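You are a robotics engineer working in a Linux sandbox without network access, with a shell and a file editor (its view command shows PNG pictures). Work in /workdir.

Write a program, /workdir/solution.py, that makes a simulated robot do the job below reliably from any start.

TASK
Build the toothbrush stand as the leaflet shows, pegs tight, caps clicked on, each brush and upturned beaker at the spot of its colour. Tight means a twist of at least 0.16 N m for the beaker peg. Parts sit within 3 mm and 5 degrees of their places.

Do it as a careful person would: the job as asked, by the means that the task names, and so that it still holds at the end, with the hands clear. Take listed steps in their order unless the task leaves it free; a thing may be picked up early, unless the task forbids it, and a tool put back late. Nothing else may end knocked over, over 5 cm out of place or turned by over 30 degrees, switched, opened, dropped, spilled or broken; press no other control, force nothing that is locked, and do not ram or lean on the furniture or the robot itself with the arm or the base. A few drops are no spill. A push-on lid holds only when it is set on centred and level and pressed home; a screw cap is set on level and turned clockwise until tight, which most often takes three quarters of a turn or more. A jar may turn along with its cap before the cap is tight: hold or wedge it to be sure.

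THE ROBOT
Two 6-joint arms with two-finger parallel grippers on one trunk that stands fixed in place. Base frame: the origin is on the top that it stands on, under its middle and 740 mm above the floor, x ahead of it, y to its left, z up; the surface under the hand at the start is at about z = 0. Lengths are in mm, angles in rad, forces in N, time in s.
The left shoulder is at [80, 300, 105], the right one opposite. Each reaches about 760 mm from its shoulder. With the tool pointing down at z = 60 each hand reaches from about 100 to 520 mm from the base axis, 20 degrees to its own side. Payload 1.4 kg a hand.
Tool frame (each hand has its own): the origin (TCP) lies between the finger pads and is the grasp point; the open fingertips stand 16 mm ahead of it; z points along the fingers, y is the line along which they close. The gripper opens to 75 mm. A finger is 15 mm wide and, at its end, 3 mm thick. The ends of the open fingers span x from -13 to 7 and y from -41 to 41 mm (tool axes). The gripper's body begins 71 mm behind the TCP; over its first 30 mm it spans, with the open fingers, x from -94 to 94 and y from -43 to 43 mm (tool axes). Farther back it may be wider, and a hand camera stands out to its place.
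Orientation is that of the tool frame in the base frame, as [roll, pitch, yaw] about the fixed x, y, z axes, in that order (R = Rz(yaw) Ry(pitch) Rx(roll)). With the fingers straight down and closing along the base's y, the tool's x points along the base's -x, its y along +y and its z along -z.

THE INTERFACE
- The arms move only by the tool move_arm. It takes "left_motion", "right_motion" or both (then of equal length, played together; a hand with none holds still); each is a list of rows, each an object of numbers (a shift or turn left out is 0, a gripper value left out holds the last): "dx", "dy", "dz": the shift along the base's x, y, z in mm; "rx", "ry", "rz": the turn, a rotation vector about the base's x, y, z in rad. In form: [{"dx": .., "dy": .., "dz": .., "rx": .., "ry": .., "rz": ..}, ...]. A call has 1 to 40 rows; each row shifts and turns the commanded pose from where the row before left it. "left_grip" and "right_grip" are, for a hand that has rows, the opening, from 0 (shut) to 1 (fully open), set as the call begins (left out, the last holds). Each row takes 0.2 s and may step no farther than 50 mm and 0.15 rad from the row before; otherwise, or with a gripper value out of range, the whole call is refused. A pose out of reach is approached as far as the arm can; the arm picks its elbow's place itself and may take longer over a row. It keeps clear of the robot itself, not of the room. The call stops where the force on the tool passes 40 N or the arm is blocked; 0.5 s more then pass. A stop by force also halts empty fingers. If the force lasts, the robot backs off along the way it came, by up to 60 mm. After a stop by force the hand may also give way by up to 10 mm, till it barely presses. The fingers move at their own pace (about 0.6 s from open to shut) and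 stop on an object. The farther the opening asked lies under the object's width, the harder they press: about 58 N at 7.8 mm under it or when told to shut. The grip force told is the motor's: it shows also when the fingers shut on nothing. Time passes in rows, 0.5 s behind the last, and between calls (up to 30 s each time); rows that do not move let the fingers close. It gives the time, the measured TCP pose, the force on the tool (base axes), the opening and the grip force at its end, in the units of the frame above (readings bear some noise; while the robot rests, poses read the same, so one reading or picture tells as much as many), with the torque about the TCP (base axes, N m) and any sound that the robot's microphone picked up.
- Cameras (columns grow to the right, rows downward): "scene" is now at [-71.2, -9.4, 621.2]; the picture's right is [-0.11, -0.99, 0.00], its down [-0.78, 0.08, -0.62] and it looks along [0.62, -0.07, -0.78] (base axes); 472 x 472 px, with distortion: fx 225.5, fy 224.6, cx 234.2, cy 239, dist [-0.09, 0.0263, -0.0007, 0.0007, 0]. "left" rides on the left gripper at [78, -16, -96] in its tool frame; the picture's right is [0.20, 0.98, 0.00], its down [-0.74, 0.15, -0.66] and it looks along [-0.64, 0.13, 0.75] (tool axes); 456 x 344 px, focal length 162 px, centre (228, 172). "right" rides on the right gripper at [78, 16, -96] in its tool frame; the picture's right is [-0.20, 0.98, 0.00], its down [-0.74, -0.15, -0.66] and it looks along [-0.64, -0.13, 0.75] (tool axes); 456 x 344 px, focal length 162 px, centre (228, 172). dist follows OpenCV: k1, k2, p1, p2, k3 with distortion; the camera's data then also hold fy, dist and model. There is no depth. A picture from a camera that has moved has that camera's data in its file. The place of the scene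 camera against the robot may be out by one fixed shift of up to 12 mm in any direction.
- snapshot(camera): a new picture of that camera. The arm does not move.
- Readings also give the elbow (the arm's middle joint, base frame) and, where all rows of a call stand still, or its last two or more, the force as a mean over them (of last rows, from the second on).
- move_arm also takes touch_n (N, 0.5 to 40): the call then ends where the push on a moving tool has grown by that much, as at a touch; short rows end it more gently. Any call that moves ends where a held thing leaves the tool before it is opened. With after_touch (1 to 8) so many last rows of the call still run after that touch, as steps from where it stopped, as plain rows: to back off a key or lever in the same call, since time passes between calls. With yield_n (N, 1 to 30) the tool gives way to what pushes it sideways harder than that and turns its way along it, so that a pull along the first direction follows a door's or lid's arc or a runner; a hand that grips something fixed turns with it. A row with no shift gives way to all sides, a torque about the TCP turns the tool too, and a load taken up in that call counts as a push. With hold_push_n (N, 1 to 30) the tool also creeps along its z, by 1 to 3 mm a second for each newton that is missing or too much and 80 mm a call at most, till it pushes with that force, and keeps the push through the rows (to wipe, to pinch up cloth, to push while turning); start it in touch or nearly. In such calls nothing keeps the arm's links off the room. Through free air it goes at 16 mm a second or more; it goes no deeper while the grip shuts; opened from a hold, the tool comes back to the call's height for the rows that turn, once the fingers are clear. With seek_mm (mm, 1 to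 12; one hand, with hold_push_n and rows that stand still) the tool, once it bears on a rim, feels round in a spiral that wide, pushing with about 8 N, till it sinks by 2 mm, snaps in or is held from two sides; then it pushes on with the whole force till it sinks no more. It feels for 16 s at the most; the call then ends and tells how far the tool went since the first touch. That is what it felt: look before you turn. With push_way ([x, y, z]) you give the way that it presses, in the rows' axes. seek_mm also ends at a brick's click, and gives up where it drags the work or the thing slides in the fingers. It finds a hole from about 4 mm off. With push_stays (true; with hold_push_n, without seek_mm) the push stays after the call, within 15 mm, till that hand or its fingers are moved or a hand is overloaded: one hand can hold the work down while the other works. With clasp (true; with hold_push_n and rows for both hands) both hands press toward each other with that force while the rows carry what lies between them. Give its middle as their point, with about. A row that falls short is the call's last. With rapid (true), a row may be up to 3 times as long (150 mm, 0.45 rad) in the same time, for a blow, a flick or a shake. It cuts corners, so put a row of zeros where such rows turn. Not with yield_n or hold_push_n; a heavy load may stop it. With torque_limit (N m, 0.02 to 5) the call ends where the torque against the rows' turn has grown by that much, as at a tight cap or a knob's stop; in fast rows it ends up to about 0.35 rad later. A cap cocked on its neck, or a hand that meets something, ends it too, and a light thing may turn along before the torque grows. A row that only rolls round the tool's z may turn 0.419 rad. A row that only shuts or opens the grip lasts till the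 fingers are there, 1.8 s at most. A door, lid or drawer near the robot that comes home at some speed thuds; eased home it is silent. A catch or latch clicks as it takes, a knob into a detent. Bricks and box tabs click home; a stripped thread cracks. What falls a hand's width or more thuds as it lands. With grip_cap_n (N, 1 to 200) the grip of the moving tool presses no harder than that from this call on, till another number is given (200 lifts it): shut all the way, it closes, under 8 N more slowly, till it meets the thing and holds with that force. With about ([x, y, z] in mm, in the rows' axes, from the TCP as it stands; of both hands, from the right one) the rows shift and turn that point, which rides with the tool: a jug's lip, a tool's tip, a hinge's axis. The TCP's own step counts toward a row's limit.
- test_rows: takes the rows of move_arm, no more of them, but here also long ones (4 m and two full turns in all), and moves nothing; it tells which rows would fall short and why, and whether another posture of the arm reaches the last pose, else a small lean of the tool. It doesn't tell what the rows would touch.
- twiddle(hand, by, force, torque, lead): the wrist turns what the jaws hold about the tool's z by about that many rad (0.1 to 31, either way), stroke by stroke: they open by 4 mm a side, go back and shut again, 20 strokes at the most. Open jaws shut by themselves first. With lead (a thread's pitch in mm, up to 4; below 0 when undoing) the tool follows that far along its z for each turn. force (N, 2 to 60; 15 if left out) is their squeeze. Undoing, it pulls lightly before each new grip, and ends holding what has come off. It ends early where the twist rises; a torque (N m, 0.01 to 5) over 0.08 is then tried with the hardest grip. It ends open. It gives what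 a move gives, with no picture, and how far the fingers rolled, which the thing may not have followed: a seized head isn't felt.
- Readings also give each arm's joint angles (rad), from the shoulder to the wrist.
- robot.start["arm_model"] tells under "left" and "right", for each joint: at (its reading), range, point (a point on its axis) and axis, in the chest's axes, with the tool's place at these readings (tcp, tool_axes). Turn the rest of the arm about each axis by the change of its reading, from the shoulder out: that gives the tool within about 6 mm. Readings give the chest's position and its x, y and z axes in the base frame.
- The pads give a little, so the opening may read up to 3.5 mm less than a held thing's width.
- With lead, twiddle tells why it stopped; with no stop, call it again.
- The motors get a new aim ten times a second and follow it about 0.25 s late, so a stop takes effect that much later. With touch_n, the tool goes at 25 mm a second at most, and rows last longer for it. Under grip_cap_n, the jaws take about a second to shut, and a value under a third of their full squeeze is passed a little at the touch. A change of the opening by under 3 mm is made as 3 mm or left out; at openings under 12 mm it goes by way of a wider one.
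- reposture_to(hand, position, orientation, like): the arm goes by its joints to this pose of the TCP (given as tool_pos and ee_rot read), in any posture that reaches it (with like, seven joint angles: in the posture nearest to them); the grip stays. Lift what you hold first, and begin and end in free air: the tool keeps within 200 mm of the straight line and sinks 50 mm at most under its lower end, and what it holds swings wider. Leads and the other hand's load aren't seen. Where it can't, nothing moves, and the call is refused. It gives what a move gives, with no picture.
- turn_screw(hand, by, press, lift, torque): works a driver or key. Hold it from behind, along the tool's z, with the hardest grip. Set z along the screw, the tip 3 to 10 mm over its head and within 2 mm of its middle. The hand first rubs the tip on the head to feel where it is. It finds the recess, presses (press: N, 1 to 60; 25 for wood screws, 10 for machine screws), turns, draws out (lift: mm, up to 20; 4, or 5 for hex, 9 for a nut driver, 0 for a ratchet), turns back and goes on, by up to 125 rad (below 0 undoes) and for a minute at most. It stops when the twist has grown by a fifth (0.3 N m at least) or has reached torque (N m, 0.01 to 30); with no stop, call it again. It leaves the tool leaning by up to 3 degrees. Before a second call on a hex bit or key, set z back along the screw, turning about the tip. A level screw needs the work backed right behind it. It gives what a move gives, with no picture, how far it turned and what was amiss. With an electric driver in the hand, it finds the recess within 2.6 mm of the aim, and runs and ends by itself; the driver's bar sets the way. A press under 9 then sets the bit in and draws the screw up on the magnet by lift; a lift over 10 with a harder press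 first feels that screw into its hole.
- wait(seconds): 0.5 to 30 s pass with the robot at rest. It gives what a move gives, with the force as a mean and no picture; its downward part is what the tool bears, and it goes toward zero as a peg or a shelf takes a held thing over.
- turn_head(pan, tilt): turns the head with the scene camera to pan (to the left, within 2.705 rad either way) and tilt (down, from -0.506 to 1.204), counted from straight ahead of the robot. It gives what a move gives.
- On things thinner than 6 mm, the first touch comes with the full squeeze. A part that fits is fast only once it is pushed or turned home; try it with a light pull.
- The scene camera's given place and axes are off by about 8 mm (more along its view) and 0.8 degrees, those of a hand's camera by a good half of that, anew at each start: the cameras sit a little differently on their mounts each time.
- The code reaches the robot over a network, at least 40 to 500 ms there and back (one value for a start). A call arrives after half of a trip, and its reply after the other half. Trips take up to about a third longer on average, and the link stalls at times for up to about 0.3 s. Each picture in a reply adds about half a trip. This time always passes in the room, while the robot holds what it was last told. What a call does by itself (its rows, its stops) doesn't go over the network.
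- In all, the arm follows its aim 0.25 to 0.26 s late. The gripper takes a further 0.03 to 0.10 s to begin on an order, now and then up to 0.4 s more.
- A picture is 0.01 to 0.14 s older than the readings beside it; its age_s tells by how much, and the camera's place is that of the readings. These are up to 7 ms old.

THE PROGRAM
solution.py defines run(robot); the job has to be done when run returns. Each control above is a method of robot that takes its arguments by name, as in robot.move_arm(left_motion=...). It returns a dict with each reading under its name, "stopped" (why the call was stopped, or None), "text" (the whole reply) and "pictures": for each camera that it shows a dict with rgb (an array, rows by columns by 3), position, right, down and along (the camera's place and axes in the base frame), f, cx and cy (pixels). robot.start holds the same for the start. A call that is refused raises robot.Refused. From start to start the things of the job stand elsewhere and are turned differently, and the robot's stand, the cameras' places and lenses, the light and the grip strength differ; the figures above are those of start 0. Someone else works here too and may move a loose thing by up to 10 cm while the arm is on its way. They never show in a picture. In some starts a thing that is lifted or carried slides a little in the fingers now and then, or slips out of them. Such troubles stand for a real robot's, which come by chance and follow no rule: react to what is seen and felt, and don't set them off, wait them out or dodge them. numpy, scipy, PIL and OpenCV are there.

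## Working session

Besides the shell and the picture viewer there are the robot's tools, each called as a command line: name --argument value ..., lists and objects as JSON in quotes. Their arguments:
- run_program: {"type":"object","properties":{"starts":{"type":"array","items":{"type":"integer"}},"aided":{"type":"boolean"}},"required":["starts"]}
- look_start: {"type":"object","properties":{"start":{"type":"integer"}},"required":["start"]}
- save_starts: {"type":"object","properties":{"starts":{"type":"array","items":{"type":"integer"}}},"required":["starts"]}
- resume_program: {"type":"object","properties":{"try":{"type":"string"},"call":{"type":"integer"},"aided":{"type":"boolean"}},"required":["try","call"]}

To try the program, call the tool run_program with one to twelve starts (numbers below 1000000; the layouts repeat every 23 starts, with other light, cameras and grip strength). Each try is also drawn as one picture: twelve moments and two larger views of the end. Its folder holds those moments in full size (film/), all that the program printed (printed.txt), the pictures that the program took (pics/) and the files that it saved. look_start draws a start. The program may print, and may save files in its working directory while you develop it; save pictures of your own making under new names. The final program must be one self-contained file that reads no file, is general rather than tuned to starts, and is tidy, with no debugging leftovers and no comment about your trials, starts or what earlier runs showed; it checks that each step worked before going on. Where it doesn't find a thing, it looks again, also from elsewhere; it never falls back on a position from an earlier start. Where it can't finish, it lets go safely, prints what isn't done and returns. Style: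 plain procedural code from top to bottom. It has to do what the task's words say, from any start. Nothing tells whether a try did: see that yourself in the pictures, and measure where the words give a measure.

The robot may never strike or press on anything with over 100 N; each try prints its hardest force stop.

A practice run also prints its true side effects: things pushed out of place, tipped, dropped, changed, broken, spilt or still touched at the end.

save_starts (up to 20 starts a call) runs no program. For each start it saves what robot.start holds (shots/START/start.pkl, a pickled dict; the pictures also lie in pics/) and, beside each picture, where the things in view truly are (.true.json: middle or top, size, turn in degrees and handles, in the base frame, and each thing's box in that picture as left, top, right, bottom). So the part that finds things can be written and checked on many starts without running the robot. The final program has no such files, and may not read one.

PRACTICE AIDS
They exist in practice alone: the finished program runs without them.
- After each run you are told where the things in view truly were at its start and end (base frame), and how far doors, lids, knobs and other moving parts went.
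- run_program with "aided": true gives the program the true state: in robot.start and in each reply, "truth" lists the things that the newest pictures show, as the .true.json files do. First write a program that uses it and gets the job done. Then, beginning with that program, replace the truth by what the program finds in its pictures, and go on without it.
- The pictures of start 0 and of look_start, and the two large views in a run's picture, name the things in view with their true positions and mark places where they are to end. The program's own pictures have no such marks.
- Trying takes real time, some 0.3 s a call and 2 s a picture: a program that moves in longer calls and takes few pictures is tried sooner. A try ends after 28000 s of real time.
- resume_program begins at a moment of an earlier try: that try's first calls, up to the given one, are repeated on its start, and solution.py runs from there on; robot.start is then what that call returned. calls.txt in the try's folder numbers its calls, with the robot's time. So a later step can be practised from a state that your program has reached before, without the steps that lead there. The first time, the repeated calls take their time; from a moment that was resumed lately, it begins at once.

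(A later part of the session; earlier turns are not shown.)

View /workdir/v/st1.png

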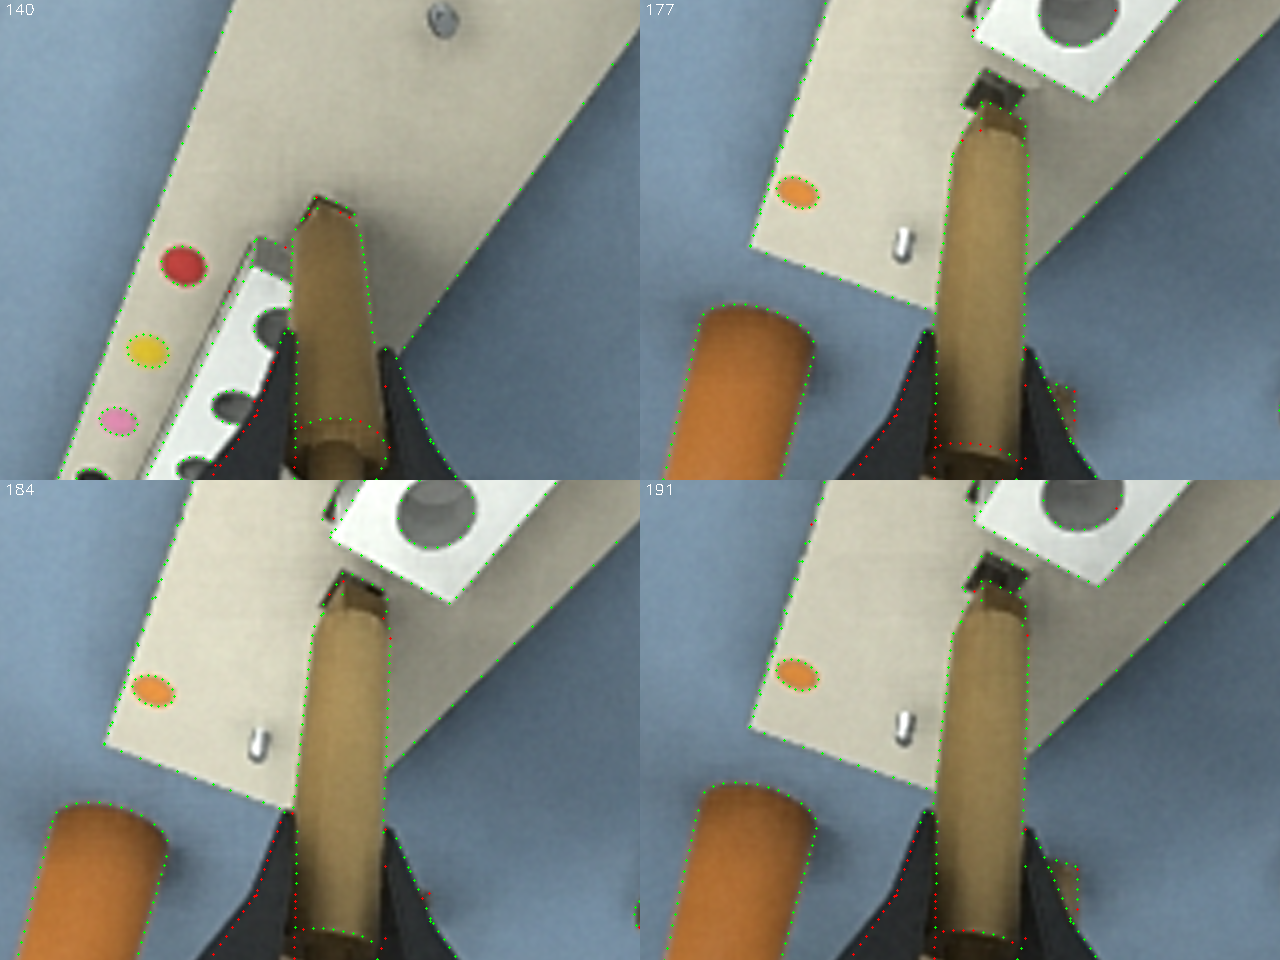

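View /workdir/v/st.png

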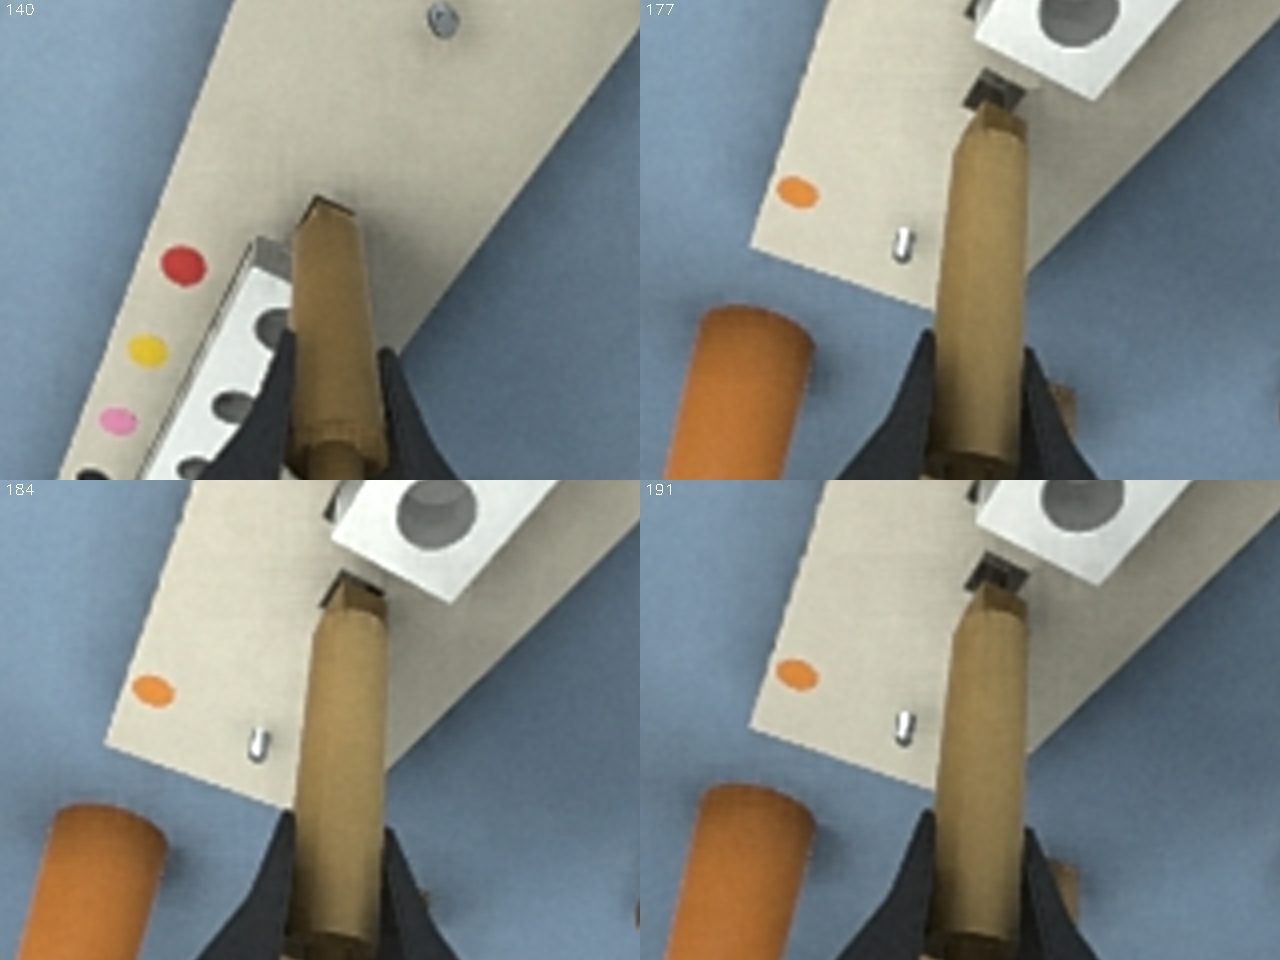

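```bash
cd /workdir/dev && cat > /tmp/e.py <<'E'
import sys;sys.path.insert(0,'/workdir/dev')
from ed import sub
s=open('/workdir/src/i_survey.py').read()
a=s.index('def calibrate');b=s.index('def rise')
s=s[:a]+'''def look_from(options):
    """Takes a picture from the first of some arms' postures that can be reached, and tells which that was."""
    for arm, joints in options[:6]:
        try:
            go(arm, joints)
        except NoWay:
            continue
        study(snap(arm.side))
        return arm
    return None


def calibrate(arm, count):
    """Views the foot from postures as unlike as can be, which shows the arm's errors."""
    foot, done, scale = named("foot")[0], [], np.array([2, 2, 2, 2, 2, 1])
    top = carry(foot.pose, foot.points[foot.points[:, 2] > 10])
    for _ in range(count):
        options = lookouts(arm, carry(foot.pose, [(x, 0, FOOT_TOP) for x in (-90, 0, 90)]), 290)
        novelty = np.minimum(cdist(options * scale, done).min(1), 1.6) if done else 0
        options = options[np.argsort(travel(options, arm.joints) / 600 - novelty)][:30]
        if look_from([(arm, joints) for joints in options if in_view(arm, joints, top).mean() > 0.55]):
            done.append(arm.joints * scale)


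def table_points():
    grid = np.stack(np.meshgrid(np.arange(-300, 800, 30), np.arange(-800, 801, 30), 0), -1).reshape(-1, 3).astype(float)
    return np.array([point for point in grid if over_table(point)])


def likely_places(missing):
    """Points worth a look, with their worth: over a fixture whose parts are missing, else table not yet seen bare."""
    for name, (holder, holes, depth) in FIXTURES.items():
        fixture = named(holder)[0]
        if fixture.pose is not None and any(thing.name == name and not thing.handled for thing in missing):
            heights = depth + np.array([0.4, 1]) * KINDS[name].points[:, 2].max()
            return carry(fixture.pose, [(x, 0, z) for x in holes for z in heights]), np.ones(2 * len(holes))
    known = [thing for thing in world.things + world.fixed if thing.pose is not None and not thing.holder]
    world.unseen = world.unseen[np.min([distances(world.unseen + [0, 0, 5], thing) for thing in known], 0) > 15]
    if len(world.unseen) < 5:
        world.unseen = table_points()
    return world.unseen, np.exp(-(norm(world.unseen - world.interest, axis=1) / 400) ** 2)


def explore(wanted):
    """Looks round until the wanted things are found."""
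    for count in range(17):
        missing = [thing for thing in wanted if thing.pose is None]
        if not missing:
            return
        if count == 16:
            raise Setback("could not find: " + ", ".join(thing.name for thing in missing))
        points, worth = likely_places(missing)
        options = [(arm, joints) for arm in world.arms
                   for joints in lookouts(arm, RANDOM.choice(points, 50, p=worth / worth.sum()), 300)[:40]]
        options.sort(key=lambda option: -worth @ in_view(*option, points)
                     / (1500 + travel(option[1], option[0].joints) + RANDOM.uniform(0, 600)))
        arm = look_from(options)
        if arm:
            world.unseen = world.unseen[~in_view(arm, arm.joints, world.unseen)]
        study(snap("scene"))


'''+s[b:]
s=s.replace("calibrate(arm, 5)","calibrate(arm, 4)")
open('/workdir/src/i_survey.py','w').write(s)
sub('h_move.py','''class Setback(Exception):
    """A step did not go as it should."""
''','''class Setback(Exception):
    """A step did not go as it should."""


class NoWay(Setback):
    """A posture cannot be reached; nothing has moved."""
''')
sub('h_move.py','raise Setback("no clear way','raise NoWay("no clear way')
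sub('h_move.py','''        moving = np.abs(joints - anchor) * LEVERS > 0.12
''','''        moving = np.abs(joints - anchor) * LEVERS > np.where(np.sign(joints - anchor) == ways, 0, 0.6)
''')
sub('h_move.py','''        lag = arm.aim - arm.joints
        slid = np.abs(arm.joints - start) > 0.001
        for side, way in enumerate((-1, 1)):
            learnt = np.where(slid, lag, way * np.maximum(way * lag, way * arm.lag[side]) + way * 0.05 * FRICTION)
            arm.lag[side] = np.where(ways == way, way * np.clip(way * learnt, 0, 3 * FRICTION), arm.lag[side])
''','''        for side, way in enumerate((-1, 1)):
            slid = (ways == way) & (way * (arm.joints - start) > 0.004)
            lag = way * np.clip(way * (arm.aim - arm.joints), 0, 3 * FRICTION)
            arm.lag[side] += 0.4 * slid * (lag - arm.lag[side])
    print("      glide", ((arm.joints - path[-1]) * 1e3).round(1), ((arm.aim - arm.joints) * 1e3).round(1), ways, ((path[-1] - start) * 1e3).round(), weights(arm.joints).round(1), file=LOG)  # dev
''')
sub('h_move.py','''    for _ in range(6):
        miss =''','''    for _ in range(2):
        miss =''')
sub('c_arm.py','FRICTION = np.array([0.006, 0.015, 0.017, 0.020, 0.019, 0.027])','FRICTION = np.array([0.008, 0.017, 0.013, 0.010, 0.011, 0.012])\nSTIFFNESS = np.array([80, 80, 80, 10, 10, 10]) * 1000.0')
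sub('y_setup.py','FRICTION + BACKLASH','FRICTION')
sub('k_steps.py','grip_point, 0.8)','grip_point, 1.6)')
sub('k_steps.py','[0.8, 0.4, 0.8, 0.01, 0.015, 0.01]','[0.8, 0.4, 0.8, 0.008, 0.008, 0.008]')
sub('k_steps.py','    loosen(thing, 0.1 * play_of(thing))\n    look','    loosen(thing, 0.02 * play_of(thing))\n    look')
E
python /tmp/e.py; cat >> tail.py <<'E'


LOG = open("log.txt", "w", buffering=1)
E
cat > x3.py <<'E'
def pushing(arm, joints, point, force):
    frames=true_frames(arm,joints)
    return np.array([frames[k][:3,AXES[k]]@np.cross(point-frames[k][:3,3],force) for k in range(6)])/STIFFNESS
def state(arm,goal,tag):
    print("    %s t=%.1f"%(tag,world.robot.time-T0[0]),(untwist(inv(goal)@tool_now(arm)@arm.held.pose)*[1,1,1,1e3,1e3,1e3]).round(1),arm.reply[arm.side+"_force"],"gap",arm.gap)
    print(tag,((arm.aim-arm.joints)*1e3).round(1),(pushing(arm,arm.joints,(tool_now(arm)@arm.held.pose)[:3,3],[0,0,-1])*STIFFNESS).round(),arm.reply[arm.side+"_force"],file=LOG)
T0=[0]
def wiggle(arm,goal,joint,force,size,n=10):
    h=height_over(arm,goal)
    q=joints_for(arm,tool_for(arm,goal,min(h,joint.depth)-2))
    c=q+arm.lag.mean(0)+pushing(arm,q,goal[:3,3],[0,0,-force])
    half=np.diff(arm.lag,axis=0)[0]/2
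    ph=RANDOM.uniform(0,2*PI,6);fr=RANDOM.uniform(1.3,2.2,6)
    send(arm,[c+(half+size/LEVERS*[1,.5,.5,2,2,1])*np.sin(ph+fr*k) for k in range(n)]+[c])
def seek(arm,force,mm):
    r=world.robot.move_arm(**{arm.side+"_motion":[{"dz":0}]*2},hold_push_n=force,seek_mm=mm,push_way=[0,0,-1])
    arm.command=pose_in(r,arm.side);note(arm,r)
def insert(arm, goal, joint):
    thing = arm.held
    bring(arm, goal, joint.depth + 14)
    ends = carry(thing.pose, joint.ends)
    slide(arm, tool_for(arm, goal, joint.depth + 4))
    check_held(arm)
    last=thing.name=='cap' or thing.name=='post' and any(t.place is not None for t in named('post'))
    for m in (["seek"] if last else ["wig","seek","wig","seek"]):
        a=RANDOM.uniform(0,2*PI);off=shift(*(0 if last else 1.0)*np.array([np.cos(a),np.sin(a)]))
        T0[0]=world.robot.time
        slide(arm, off@tool_for(arm, goal, joint.depth + 3))
        slide(arm, off@tool_for(arm, goal, joint.depth - 3),2,free=False)
        state(arm,goal,"touch")
        if m=="seek":
            seek(arm,30 if thing.name=='cap' else 10,4);state(arm,goal,"seek")
            take_command(arm);state(arm,goal,"taken")
        else:
            for k in range(5):
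                if height_over(arm,goal)<1.2: break
                wiggle(arm,goal,joint,3,1+k);state(arm,goal,"wig%d"%k)
        loosen(named('foot')[0],doubt_of(named('foot')[0].pose,1,0.01,1e-4,0.005))
        check_held(arm);state(arm,goal,"seen")
        goal=named('foot')[0].pose@arm.move.place
        goal=min([goal@turn(Z,k*2*PI/thing.kind.symmetry) for k in range(thing.kind.symmetry)],key=lambda g:norm(untwist(inv(g)@arm.move.goal)[3:]))
        if not last and not (m=="seek" and DONE.get(thing.name)):
            slide(arm, tool_for(arm, goal, joint.depth + 8),4,free=False);check_held(arm)
        if m=="seek": DONE[thing.name]=1
DONE={}
E
cd ..; python dev/build.py exp=x3.py limit=6 && OMP_NUM_THREADS=1 timeout 500 python dev/fakebot.py 0 > /tmp/f0.txt 2>&1; tail -20 /tmp/f0.txt | cut -c1-200
```

```text
    held [ 0.692 -0.089 -0.075 -0.002  0.003  0.   ] 32.65736295105789
    seen t=4.4 [-1.6 -0.8 13.1 -2.   0.2 -4.9] [0, 0, 0] gap 32.65736295105789
#175  look right foot10/0 leaf7/0 hold!4/0 brid!0/2 cap10/0
  placed bridge [-1.537 -1.118 13.073 -0.002  0.    -0.004]
== checkpoint 175 t=263 cpu=28
Traceback (most recent call last):
  File "/tmp/fake0/sol.py", line 1596, in run
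    _run(Counted(robot, 0))
    ~~~~^^^^^^^^^^^^^^^^^^^
  File "/tmp/fake0/sol.py", line 1521, in run
    build()
    ~~~~~^^
  File "/tmp/fake0/sol.py", line 1474, in build
    make(choose(tasks_of(step)))
         ~~~~~~^^^^^^^^^^^^^^^^
  File "/tmp/fake0/sol.py", line 1340, in choose
    raise Setback("no way to take the %s to its place" % tasks[0][0].name)
sol.Setback: no way to take the cap to its place

END t=263 cpu=30
```

run_program --starts '[0,1,3,5]'

```text
start 0: the program ran to its end; ended at 112 s after 73 calls; force stops 0; side effects: none; picture: runs/012_start0/film.png
truly, at the start (base frame, mm): drip dish middle [486.0, 249.0, 10.0], turned 94.0 degrees; brush bridge middle [436.0, -156.0, 6.0], turned 128.0 degrees; bamboo post middle [378.0, 243.0, 65.0], turned -90.0 degrees; bamboo post middle [378.0, 187.0, 65.0], turned -90.0 degrees; green beaker middle [374.0, -525.0, 43.0], turned -119.0 degrees; orange beaker middle [231.0, -334.0, 43.0], turned 126.0 degrees; red toothbrush middle [365.0, -355.0, 97.0], turned -90.0 degrees; yellow toothbrush middle [365.0, -435.0, 97.0], turned -90.0 degrees; pink toothbrush middle [365.0, -315.0, 97.0], turned -90.0 degrees; black toothbrush middle [365.0, -395.0, 97.0], turned -90.0 degrees; post cap middle [132.0, 37.0, 9.0], turned 167.0 degrees; beaker peg middle [163.0, 344.0, 16.0], turned 74.0 degrees; post cap middle [181.0, 238.0, 9.0], turned 179.0 degrees; beaker peg middle [375.0, 317.0, 16.0], turned -45.0 degrees; mouthwash bottle middle [703.0, 470.0, 107.0], turned -95.0 degrees; lid middle [703.0, 470.0, 202.0], turned -95.0 degrees
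truly, at the end (base frame, mm): drip dish middle [486.0, 249.0, 10.0], turned 94.0 degrees; brush bridge middle [436.0, -156.0, 6.0], turned 128.0 degrees; bamboo post middle [378.0, 243.0, 65.0], turned -90.0 degrees; bamboo post middle [378.0, 187.0, 65.0], turned -90.0 degrees; green beaker middle [374.0, -525.0, 43.0], turned -119.0 degrees; orange beaker middle [231.0, -334.0, 43.0], turned 126.0 degrees; red toothbrush middle [365.0, -355.0, 97.0], turned -90.0 degrees; yellow toothbrush middle [365.0, -435.0, 97.0], turned -90.0 degrees; pink toothbrush middle [365.0, -315.0, 97.0], turned -90.0 degrees; black toothbrush middle [365.0, -395.0, 97.0], turned -90.0 degrees; post cap middle [132.0, 37.0, 9.0], turned 167.0 degrees; beaker peg middle [163.0, 344.0, 16.0], turned 74.0 degrees; post cap middle [181.0, 238.0, 9.0], turned 179.0 degrees; beaker peg middle [375.0, 317.0, 16.0], turned -45.0 degrees; stand foot middle [258.0, -60.0, 16.0], turned -90.0 degrees
.   -0.    0.04]
  look right rack8/0 brus6/0 brus7/0 brid10/1 beak10/2
#46  look scene foot8/0 leaf9/1 rack9/0 hold8/0 post8/0 post8/0 brus6/0 brus6/0 brid9/0 dish9/0 beak10/0 beak10/0 peg8/0 peg8/0 cap10/0 cap10/0
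#48  look right rack7/1 brus6/0 brus6/0 beak10/1
#49  look scene foot8/0 leaf9/1 rack9/0 hold7/0 post8/0 post8/0 brus6/0 brus7/0 brid9/0 dish9/0 beak10/0 beak10/0 peg8/0 peg8/0 cap10/0 cap10/0
#51  look right rack7/1 brus7/0 brus8/1 brid10/1 beak10/0
#52  look scene foot8/0 leaf9/1 rack9/0 hold9/0 post9/0 post8/0 brus6/0 brus8/0 brid9/0 dish9/0 beak10/0 beak10/0 peg8/0 peg10/0 cap10/0 cap10/0
#54  look right foot9/1 rack8/1 brus7/0 brus7/1 beak10/1
#55  look scene foot8/0 leaf9/1 rack8/0 hold8/0 post8/0 post9/0 brus6/0 brus7/0 brid9/0 dish9/0 beak10/0 beak10/0 peg8/0 peg8/0 cap10/0 cap10/0
#57  look right rack8/1 brus7/0 brus6/0 brid10/0 beak9/0
#58  look scene foot8/0 leaf9/1 rack9/0 hold8/0 post9/0 post9/0 brus6/0 brus8/0 brid9/0 dish9/0 beak10/0 beak10/0 peg8/0 peg!6/0 cap10/0 cap10/0
#60  look right rack7/0 brus7/0 brus7/2 brid9/1 beak10/1
#61  look scene foot8/0 leaf9/1 rack9/0 hold8/0 post8/0 post9/0 brus7/0 brus6/0 brid9/0 dish9/0 beak10/0 beak10/0 peg7/0 peg9/0 cap10/0 cap10/0
#63  look right foot9/1 rack8/0 brus6/0 brus8/0 brid10/1
#64  look scene foot8/0 leaf9/1 rack9/0 hold8/0 post7/0 post9/0 brus6/0 brus7/0 brid9/0 dish9/0 beak10/0 beak10/0 peg7/0 peg9/0 cap10/0 cap10/0
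#66  look right rack8/0 brus8/1 brus6/0 brid10/0 beak10/1
#67  look scene foot8/0 leaf9/1 rack9/0 hold8/0 post9/0 post8/0 brus6/0 brus7/0 brid9/0 dish9/0 beak10/0 beak10/0 peg8/0 peg8/0 cap10/0 cap10/0
#69  look right rack9/1 brus7/0 brus6/0 beak10/0 beak10/1
#70  look scene foot8/0 leaf9/1 rack9/0 hold9/0 post9/0 post9/0 brus7/0 brus7/0 brid9/0 dish9/0 beak10/0 peg7/0 peg8/0 cap10/0 cap10/0
#72  look right rack8/1 brus7/0 brus6/0 brid10/0 beak10/0
#73  look scene foot8/0 leaf9/1 rack9/0 hold8/0 post9/0 post9/0 brus7/0 brus7/0 brid9/0 dish9/0 beak10/0 beak10/0 peg8/0 peg8/0 cap10/0 cap10/0
Traceback (most recent call last):
  File "solution.py", line 1596, in run
    _run(Counted(robot, 0))
    ~~~~^^^^^^^^^^^^^^^^^^^
  File "solution.py", line 1519, in run
    survey()
    ~~~~~~^^
  File "solution.py", line 1230, in survey
    explore(world.things)
    ~~~~~~~^^^^^^^^^^^^^^
  File "solution.py", line 1173, in explore
    raise Setback("could not find: " + ", ".join(thing.name for thing in missing))
<run_path>.Setback: could not find: brush, brush

END t=111 cpu=18

start 1: the program ran to its end; ended at 326 s after 131 calls; force stops 0; side effects: stand post0 is still touched; picture: runs/012_start1/film.png
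truly, at the start (base frame, mm): drip dish middle [450.0, 70.0, 10.0], turned 63.0 degrees; brush bridge middle [450.0, -171.0, 6.0], turned -60.0 degrees; bamboo post middle [378.0, 193.0, 65.0], turned -90.0 degrees; bamboo post middle [378.0, 137.0, 65.0], turned -90.0 degrees; green beaker middle [293.0, -606.0, 43.0], turned -120.0 degrees; orange beaker middle [216.0, -361.0, 43.0], turned -138.0 degrees; red toothbrush middle [365.0, -405.0, 97.0], turned -90.0 degrees; yellow toothbrush middle [365.0, -485.0, 97.0], turned -90.0 degrees; pink toothbrush middle [365.0, -365.0, 97.0], turned -90.0 degrees; black toothbrush middle [365.0, -445.0, 97.0], turned -90.0 degrees; post cap middle [284.0, 155.0, 9.0], turned -88.0 degrees; beaker peg middle [205.0, 370.0, 16.0], turned -170.0 degrees; post cap middle [143.0, 222.0, 9.0], turned -115.0 degrees; beaker peg middle [325.0, 313.0, 16.0], turned -108.0 degrees; mouthwash bottle middle [703.0, 420.0, 107.0], turned -95.0 degrees; lid middle [703.0, 420.0, 202.0], turned -95.0 degrees
truly, at the end (base frame, mm): drip dish middle [259.0, -110.0, 27.0], turned 88.0 degrees; brush bridge middle [450.0, -171.0, 6.0], turned -60.0 degrees; bamboo post middle [259.0, -195.0, 77.0], turned -88.0 degrees; bamboo post middle [258.0, -24.0, 65.0], turned -90.0 degrees; green beaker middle [293.0, -606.0, 43.0], turned -120.0 degrees; orange beaker middle [216.0, -361.0, 43.0], turned -138.0 degrees; red toothbrush middle [365.0, -405.0, 97.0], turned -90.0 degrees; yellow toothbrush middle [365.0, -485.0, 97.0], turned -90.0 degrees; pink toothbrush middle [365.0, -365.0, 97.0], turned -90.0 degrees; black toothbrush middle [365.0, -445.0, 97.0], turned -90.0 degrees; beaker peg middle [205.0, 370.0, 16.0], turned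 -170.0 degrees; post cap middle [143.0, 222.0, 9.0], turned -115.0 degrees; beaker peg middle [325.0, 313.0, 16.0], turned -108.0 degrees; stand foot middle [258.0, -110.0, 16.0], turned -90.0 degrees; leaflet middle [670.0, -171.0, 133.0], turned -89.0 degrees
-3.9, 4.9] gap 17.5
#110  look left foot9/1 leaf9/0 hold!3/1 post8/1 brid9/0 dish9/0
    held [ 0.121 -0.245  0.418 -0.001  0.014 -0.002] 17.5
    touch t=4.2 [-0.   0.3  9.3 -0.6  7.7  2.7] [3.8, -5.3, 1.9] gap 17.5
      #113 move_arm None ['the left tool went since the first touch: [0.1, 0.7, 0.1]']
    seek t=22.8 [  0.6   1.7  -1.8  11.3 -21.4 -14.1] [-3.7, 4.1, 8.5] gap 17.5
    taken t=24.0 [  0.1   0.8  -0.8  10.6 -21.  -18.2] [-2.0, 2.4, -1.4] gap 17.5
#115  look left foot9/0 leaf10/0 hold!3/1 post8/1 brid9/0 dish9/0
    held [ 0.15  -0.238  0.371 -0.     0.017 -0.002] 17.5
    seen t=24.0 [  0.3   0.5  -0.2   6.9 -21.1 -15.8] [-2.0, 2.4, -1.4] gap 17.5
#119  look left foot9/0 leaf8/1 hold!3/1 post9/1 brid9/0 dish10/0
  placed post [ 0.603  0.153 -0.35  -0.001 -0.004 -0.012]
== checkpoint 119 t=300 cpu=15
 move post wood left tilt 30 cost 6.0 [ 251. -197.    8.]
#121  look left foot9/2 hold8/0 post10/0 post10/0 dish8/1 cap9/0
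#123  look left foot9/1 hold8/1 post9/1 brid6/0 dish9/1 cap10/0
    settle 1.34 [-3.4 -6.6  7.8 -7.2  0.  -2.1]
    gap 18.0 52.2
#127  look left foot10/1 hold8/1 post10/0 post6/0 brid7/1 dish9/1
    held [ 0.335 -0.145 -0.469  0.001 -0.006  0.   ] 18.0
#129  look left foot9/2 leaf10/0 rack9/0 post6/1 brus8/0 brus7/0 brus7/0 brid9/1 dish7/1 beak9/0 beak9/1
    held [ 0.253 -0.185 -0.356 -0.    -0.017  0.002] 18.0
#131    shifted post [  1.9    2.45 -14.49   0.06  -0.05   0.01]
  look left foot9/2 leaf9/0 rack9/0 post7/3 brus7/0 brus8/0 brid9/1 dish7/2 beak8/0 beak10/1
    held [10.285 -0.409 11.119 -0.01  -0.097  0.002] 18.0
File "solution.py", line 1596, in run
    _run(Counted(robot, 0))
    ~~~~^^^^^^^^^^^^^^^^^^^
  File "solution.py", line 1521, in run
    build()
    ~~~~~^^
  File "solution.py", line 1474, in build
    make(choose(tasks_of(step)))
    ~~~~^^^^^^^^^^^^^^^^^^^^^^^^
  File "solution.py", line 1616, in make
    return _make(move)
  File "solution.py", line 1456, in make
    insert(arm, move.goal, move.joint)
    ~~~~~~^^^^^^^^^^^^^^^^^^^^^^^^^^^^
  File "solution.py", line 1652, in insert
    slide(arm, off@tool_for(arm, goal, joint.depth + 3))
    ~~~~~^^^^^^^^^^^^^^^^^^^^^^^^^^^^^^^^^^^^^^^^^^^^^^^
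  File "solution.py", line 1018, in slide
    return glide(arm, line(arm, goal, pace), gap, **options)
                      ~~~~^^^^^^^^^^^^^^^^^
  File "solution.py", line 1013, in line
    raise Setback("out of the %s arm's reach" % arm.side)
<run_path>.Setback: out of the left arm's reach

END t=325 cpu=17

start 3: the program ran to its end; ended at 108 s after 73 calls; force stops 0; side effects: none; picture: runs/012_start3/film.png
truly, at the start (base frame, mm): drip dish middle [416.0, 31.0, 10.0], turned -21.0 degrees; brush bridge middle [433.0, -171.0, 6.0], turned 114.0 degrees; bamboo post middle [378.0, 243.0, 65.0], turned -90.0 degrees; bamboo post middle [378.0, 187.0, 65.0], turned -90.0 degrees; green beaker middle [230.0, -504.0, 43.0], turned 167.0 degrees; orange beaker middle [121.0, -169.0, 43.0], turned 175.0 degrees; red toothbrush middle [365.0, -355.0, 97.0], turned -90.0 degrees; yellow toothbrush middle [368.0, -431.0, 97.0], turned -105.0 degrees; pink toothbrush middle [365.0, -315.0, 97.0], turned -90.0 degrees; black toothbrush middle [365.0, -395.0, 97.0], turned -90.0 degrees; post cap middle [159.0, 152.0, 9.0], turned -36.0 degrees; beaker peg middle [276.0, 324.0, 16.0], turned -22.0 degrees; post cap middle [272.0, 191.0, 9.0], turned 90.0 degrees; beaker peg middle [447.0, 283.0, 16.0], turned 96.0 degrees; mouthwash bottle middle [703.0, 470.0, 107.0], turned -95.0 degrees; lid middle [703.0, 470.0, 202.0], turned -95.0 degrees
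truly, at the end (base frame, mm): drip dish middle [416.0, 31.0, 10.0], turned -21.0 degrees; brush bridge middle [433.0, -171.0, 6.0], turned 114.0 degrees; bamboo post middle [378.0, 243.0, 65.0], turned -90.0 degrees; bamboo post middle [378.0, 187.0, 65.0], turned -90.0 degrees; green beaker middle [230.0, -504.0, 43.0], turned 167.0 degrees; orange beaker middle [121.0, -169.0, 43.0], turned 175.0 degrees; red toothbrush middle [365.0, -355.0, 97.0], turned -90.0 degrees; yellow toothbrush middle [368.0, -431.0, 97.0], turned -105.0 degrees; pink toothbrush middle [365.0, -315.0, 97.0], turned -90.0 degrees; black toothbrush middle [365.0, -395.0, 97.0], turned -90.0 degrees; post cap middle [159.0, 152.0, 9.0], turned -36.0 degrees; beaker peg middle [276.0, 324.0, 16.0], turned -22.0 degrees; post cap middle [272.0, 191.0, 9.0], turned 90.0 degrees; beaker peg middle [447.0, 283.0, 16.0], turned 96.0 degrees
rus!6/0 brus6/0 brus8/0 brid9/0 dish8/0 beak10/0 beak10/0 peg7/0 peg10/0 cap10/0 cap10/0
#48  look right rack8/1 brus!4/0 brus6/0 brus6/0 brid9/1
#49  look scene foot9/0 leaf8/1 rack9/0 hold8/0 post8/0 post10/0 brus!4/0 brus6/0 brus7/0 brid9/0 dish8/0 beak10/0 beak10/0 peg8/0 peg10/0 cap10/0 cap10/0
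#51  look right rack8/0 brus!4/1 brus!5/1 brus7/1 brid10/0
#52  look scene foot9/0 leaf8/1 rack9/0 hold8/0 post9/0 post10/0 brus!3/0 brus6/0 brus7/0 brid9/0 dish8/0 beak10/0 beak10/0 peg8/0 peg10/0 cap10/0 cap10/0
#54  look right rack8/1 brus!4/0 brus6/1 brus7/1 brid10/0 beak9/0
#55  look scene foot9/0 leaf8/1 rack8/0 hold7/0 post9/0 post10/0 brus!4/0 brus!5/0 brus7/0 brid9/0 dish8/0 beak10/0 beak10/0 peg7/0 peg8/0 cap10/0 cap10/0
#57  look right rack9/0 brus6/0 brus7/2 brus7/0 beak10/0
#58  look scene foot9/0 leaf8/1 rack8/0 hold7/0 post9/0 post9/0 brus!3/0 brus6/0 brus6/0 brid9/0 dish8/0 beak10/0 beak10/0 peg7/0 peg10/0 cap10/0 cap10/0
#60  look right rack8/1 brus!5/0 brus6/0 brus6/0 brid10/0 beak8/1
#61  look scene foot9/0 leaf8/1 rack9/0 hold8/0 post8/0 post10/0 brus!5/0 brus!5/0 brus6/0 brid9/0 dish8/0 beak10/0 beak9/0 peg8/0 peg9/0 cap10/0 cap10/0
#63  look right foot9/0 rack8/0 brus!4/1 brus!4/0 brus8/1 brid9/0 beak8/2
#64  look scene foot9/0 leaf8/1 rack9/0 hold7/0 post9/0 post10/0 brus!3/0 brus6/0 brus9/0 brid9/0 dish8/0 beak10/0 beak9/0 peg8/0 peg10/0 cap10/0 cap10/0
#66  look right rack8/1 brus!5/0 brus7/0 brus7/0 brid9/0
#67  look scene foot9/0 leaf8/1 rack8/0 hold8/0 post9/0 post10/0 brus!4/0 brus!5/0 brus6/0 brid9/0 dish8/0 beak10/0 beak10/0 peg8/0 peg10/0 cap10/0 cap10/0
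#69  look right rack8/1 brus!5/0 brus6/1 brus7/0 brid9/0
#70  look scene foot9/0 leaf8/1 rack9/1 hold8/0 post8/0 post9/0 brus!4/0 brus6/0 brus7/0 brid9/0 dish8/0 beak10/0 beak10/0 peg8/0 peg8/0 cap10/0 cap10/0
#72  look right rack8/1 brus!3/1 brus!5/1 brus7/0
#73  look scene foot9/0 leaf8/1 rack9/0 hold8/0 post9/0 post10/0 brus!4/0 brus6/0 brus8/0 brid9/0 dish8/0 beak9/0 beak10/0 peg8/0 peg9/0 cap10/0 cap10/0
Traceback (most recent call last):
  File "solution.py", line 1596, in run
    _run(Counted(robot, 0))
    ~~~~^^^^^^^^^^^^^^^^^^^
  File "solution.py", line 1519, in run
    survey()
    ~~~~~~^^
  File "solution.py", line 1230, in survey
    explore(world.things)
    ~~~~~~~^^^^^^^^^^^^^^
  File "solution.py", line 1173, in explore
    raise Setback("could not find: " + ", ".join(thing.name for thing in missing))
<run_path>.Setback: could not find: brush

END t=108 cpu=19

start 5: the program ran to its end; ended at 588 s after 248 calls; force stops 0; side effects: none; picture: runs/012_start5/film.png
truly, at the start (base frame, mm): drip dish middle [417.0, 32.0, 10.0], turned -165.0 degrees; brush bridge middle [90.0, -80.0, 6.0], turned 88.0 degrees; bamboo post middle [378.0, 243.0, 65.0], turned -90.0 degrees; bamboo post middle [378.0, 187.0, 65.0], turned -90.0 degrees; green beaker middle [220.0, -451.0, 43.0], turned 92.0 degrees; orange beaker middle [198.0, -353.0, 43.0], turned -29.0 degrees; red toothbrush middle [365.0, -355.0, 97.0], turned -90.0 degrees; yellow toothbrush middle [363.0, -435.0, 97.0], turned -105.0 degrees; pink toothbrush middle [365.0, -315.0, 97.0], turned -90.0 degrees; black toothbrush middle [362.0, -395.0, 96.0], turned -100.0 degrees; post cap middle [262.0, 165.0, 9.0], turned -92.0 degrees; beaker peg middle [356.0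, 429.0, 16.0], turned -55.0 degrees; post cap middle [189.0, 199.0, 9.0], turned -101.0 degrees; beaker peg middle [467.0, 313.0, 16.0], turned 83.0 degrees; mouthwash bottle middle [703.0, 470.0, 107.0], turned -95.0 degrees; stand foot middle [258.0, -60.0, 16.0], turned -90.0 degrees
truly, at the end (base frame, mm): drip dish middle [258.0, -60.0, 24.0], turned 90.0 degrees; brush bridge middle [258.0, -60.0, 106.0], turned 90.0 degrees; bamboo post middle [258.0, -146.0, 65.0], turned 180.0 degrees; bamboo post middle [258.0, 26.0, 65.0], turned -90.0 degrees; green beaker middle [220.0, -451.0, 43.0], turned 92.0 degrees; orange beaker middle [198.0, -353.0, 43.0], turned -29.0 degrees; red toothbrush middle [365.0, -355.0, 97.0], turned -90.0 degrees; yellow toothbrush middle [363.0, -435.0, 97.0], turned -105.0 degrees; pink toothbrush middle [365.0, -315.0, 97.0], turned -90.0 degrees; black toothbrush middle [362.0, -395.0, 96.0], turned -100.0 degrees; post cap middle [258.0, -146.0, 122.0], turned -147.0 degrees; beaker peg middle [356.0, 429.0, 16.0], turned -55.0 degrees; post cap middle [258.0, 26.0, 122.0], turned -109.0 degrees; beaker peg middle [467.0, 313.0, 16.0], turned 83.0 degrees; stand foot middle [258.0, -60.0, 16.0], turned -90.0 degrees; leaflet middle [659.0, -69.0, 133.0], turned -94.0 degrees
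3] gap 20.0
    taken t=23.6 [  1.9   1.2  -0.8  47.9 -12.2  22.5] [-1.0, 2.2, 1.6] gap 20.0
#220  look left foot9/0 leaf10/0 hold8/0 post9/0 post10/1 brid9/3 dish9/1 peg!4/0 peg8/0 cap10/0 cap10/0
    held [ 0.303  0.331  0.997 -0.001  0.001 -0.001] 20.0
    seen t=23.6 [  0.7   0.5  -0.9  47.7 -10.1  23.3] [-1.0, 2.2, 1.6] gap 20.0
#224  look left foot8/2 leaf10/0 rack10/1 hold8/0 post10/0 post10/0 brid9/1 dish9/0 peg8/0 cap10/0 cap10/1
  placed cap [-0.289  0.472 -0.569  0.021  0.002  0.027]
== checkpoint 224 t=527 cpu=25
 move cap dark right tilt 15 cost 7.5 [ 252. -143.  112.]
#227  look right foot9/2 leaf9/1 hold6/0 post9/0 cap10/3
#229  look right foot9/2 leaf9/1 hold6/0 cap10/1
    settle 3.60 [ 6.8  5.8 -4.  -5.1  4.7  0.5]
    settle 2.64 [ 4.1  6.5 -3.2  2.7  5.6 -0.2]
    gap 19.4 58.0
#235  look right foot9/1 leaf10/1 hold7/0 cap10/4
    held [-0.922 -0.091  5.208 -0.001 -0.007  0.001] 19.4
#237  look right foot10/1 leaf10/1 rack9/1 post10/1 post9/0 brus8/0 brus6/0 brus7/0 brus7/1 brid9/3 dish9/0 beak8/1 cap10/0 cap!5/1
    held [-0.786 -0.146  5.062 -0.002 -0.007  0.001] 19.4
#239  look right foot9/3 leaf9/1 rack9/1 post10/0 post10/0 brus7/0 brus7/0 brus7/0 brus7/0 brid9/2 dish9/0 beak8/1 cap9/0 cap!4/1
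    held [-0.843 -0.217  5.128 -0.004 -0.01   0.002] 19.4
    touch t=4.0 [ 1.1 -0.3  3.3  1.9  1.3 -3.2] [3.5, 2.5, 1.9] gap 19.4
      #242 move_arm None ['the right tool went since the first touch: [-1.2, 0.0, -0.5]']
    seek t=22.0 [  1.6   1.   -0.3  35.2 -67.6   8.6] [0.4, -1.4, 9.7] gap 19.4
    taken t=23.1 [  1.5   1.2   0.2  40.3 -68.    7.1] [1.1, -0.3, 2.4] gap 19.4
#244  look right foot9/1 leaf9/1 rack9/0 post10/0 post9/0 brus7/0 brus7/0 brus7/0 brus7/1 brid9/3 dish10/1 beak9/1 cap9/0 cap!5/1
    held [-1.021 -0.244  5.202 -0.006 -0.008  0.003] 19.4
    seen t=23.1 [  2.4   0.4   0.1  40.5 -68.8   6.6] [1.1, -0.3, 2.4] gap 19.4
#248  look right foot9/1 rack9/0 hold8/0 post10/0 post10/0 brus7/0 brus6/0 brus7/0 brus7/0 brid9/1 dish9/0 beak9/0 cap10/1 cap!4/1
  placed cap [ 1.893  0.147 -0.648  0.026 -0.049  0.007]
== checkpoint 248 t=588 cpu=28
Traceback (most recent call last):
  File "solution.py", line 1596, in run
    _run(Counted(robot, 0))
    ~~~~^^^^^^^^^^^^^^^^^^^
  File "solution.py", line 1521, in run
    build()
    ~~~~~^^
  File "solution.py", line 1474, in build
    make(choose(tasks_of(step)))
    ~~~~^^^^^^^^^^^^^^^^^^^^^^^^
  File "solution.py", line 1614, in make
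    raise SystemExit
SystemExit

END t=588 cpu=33
```

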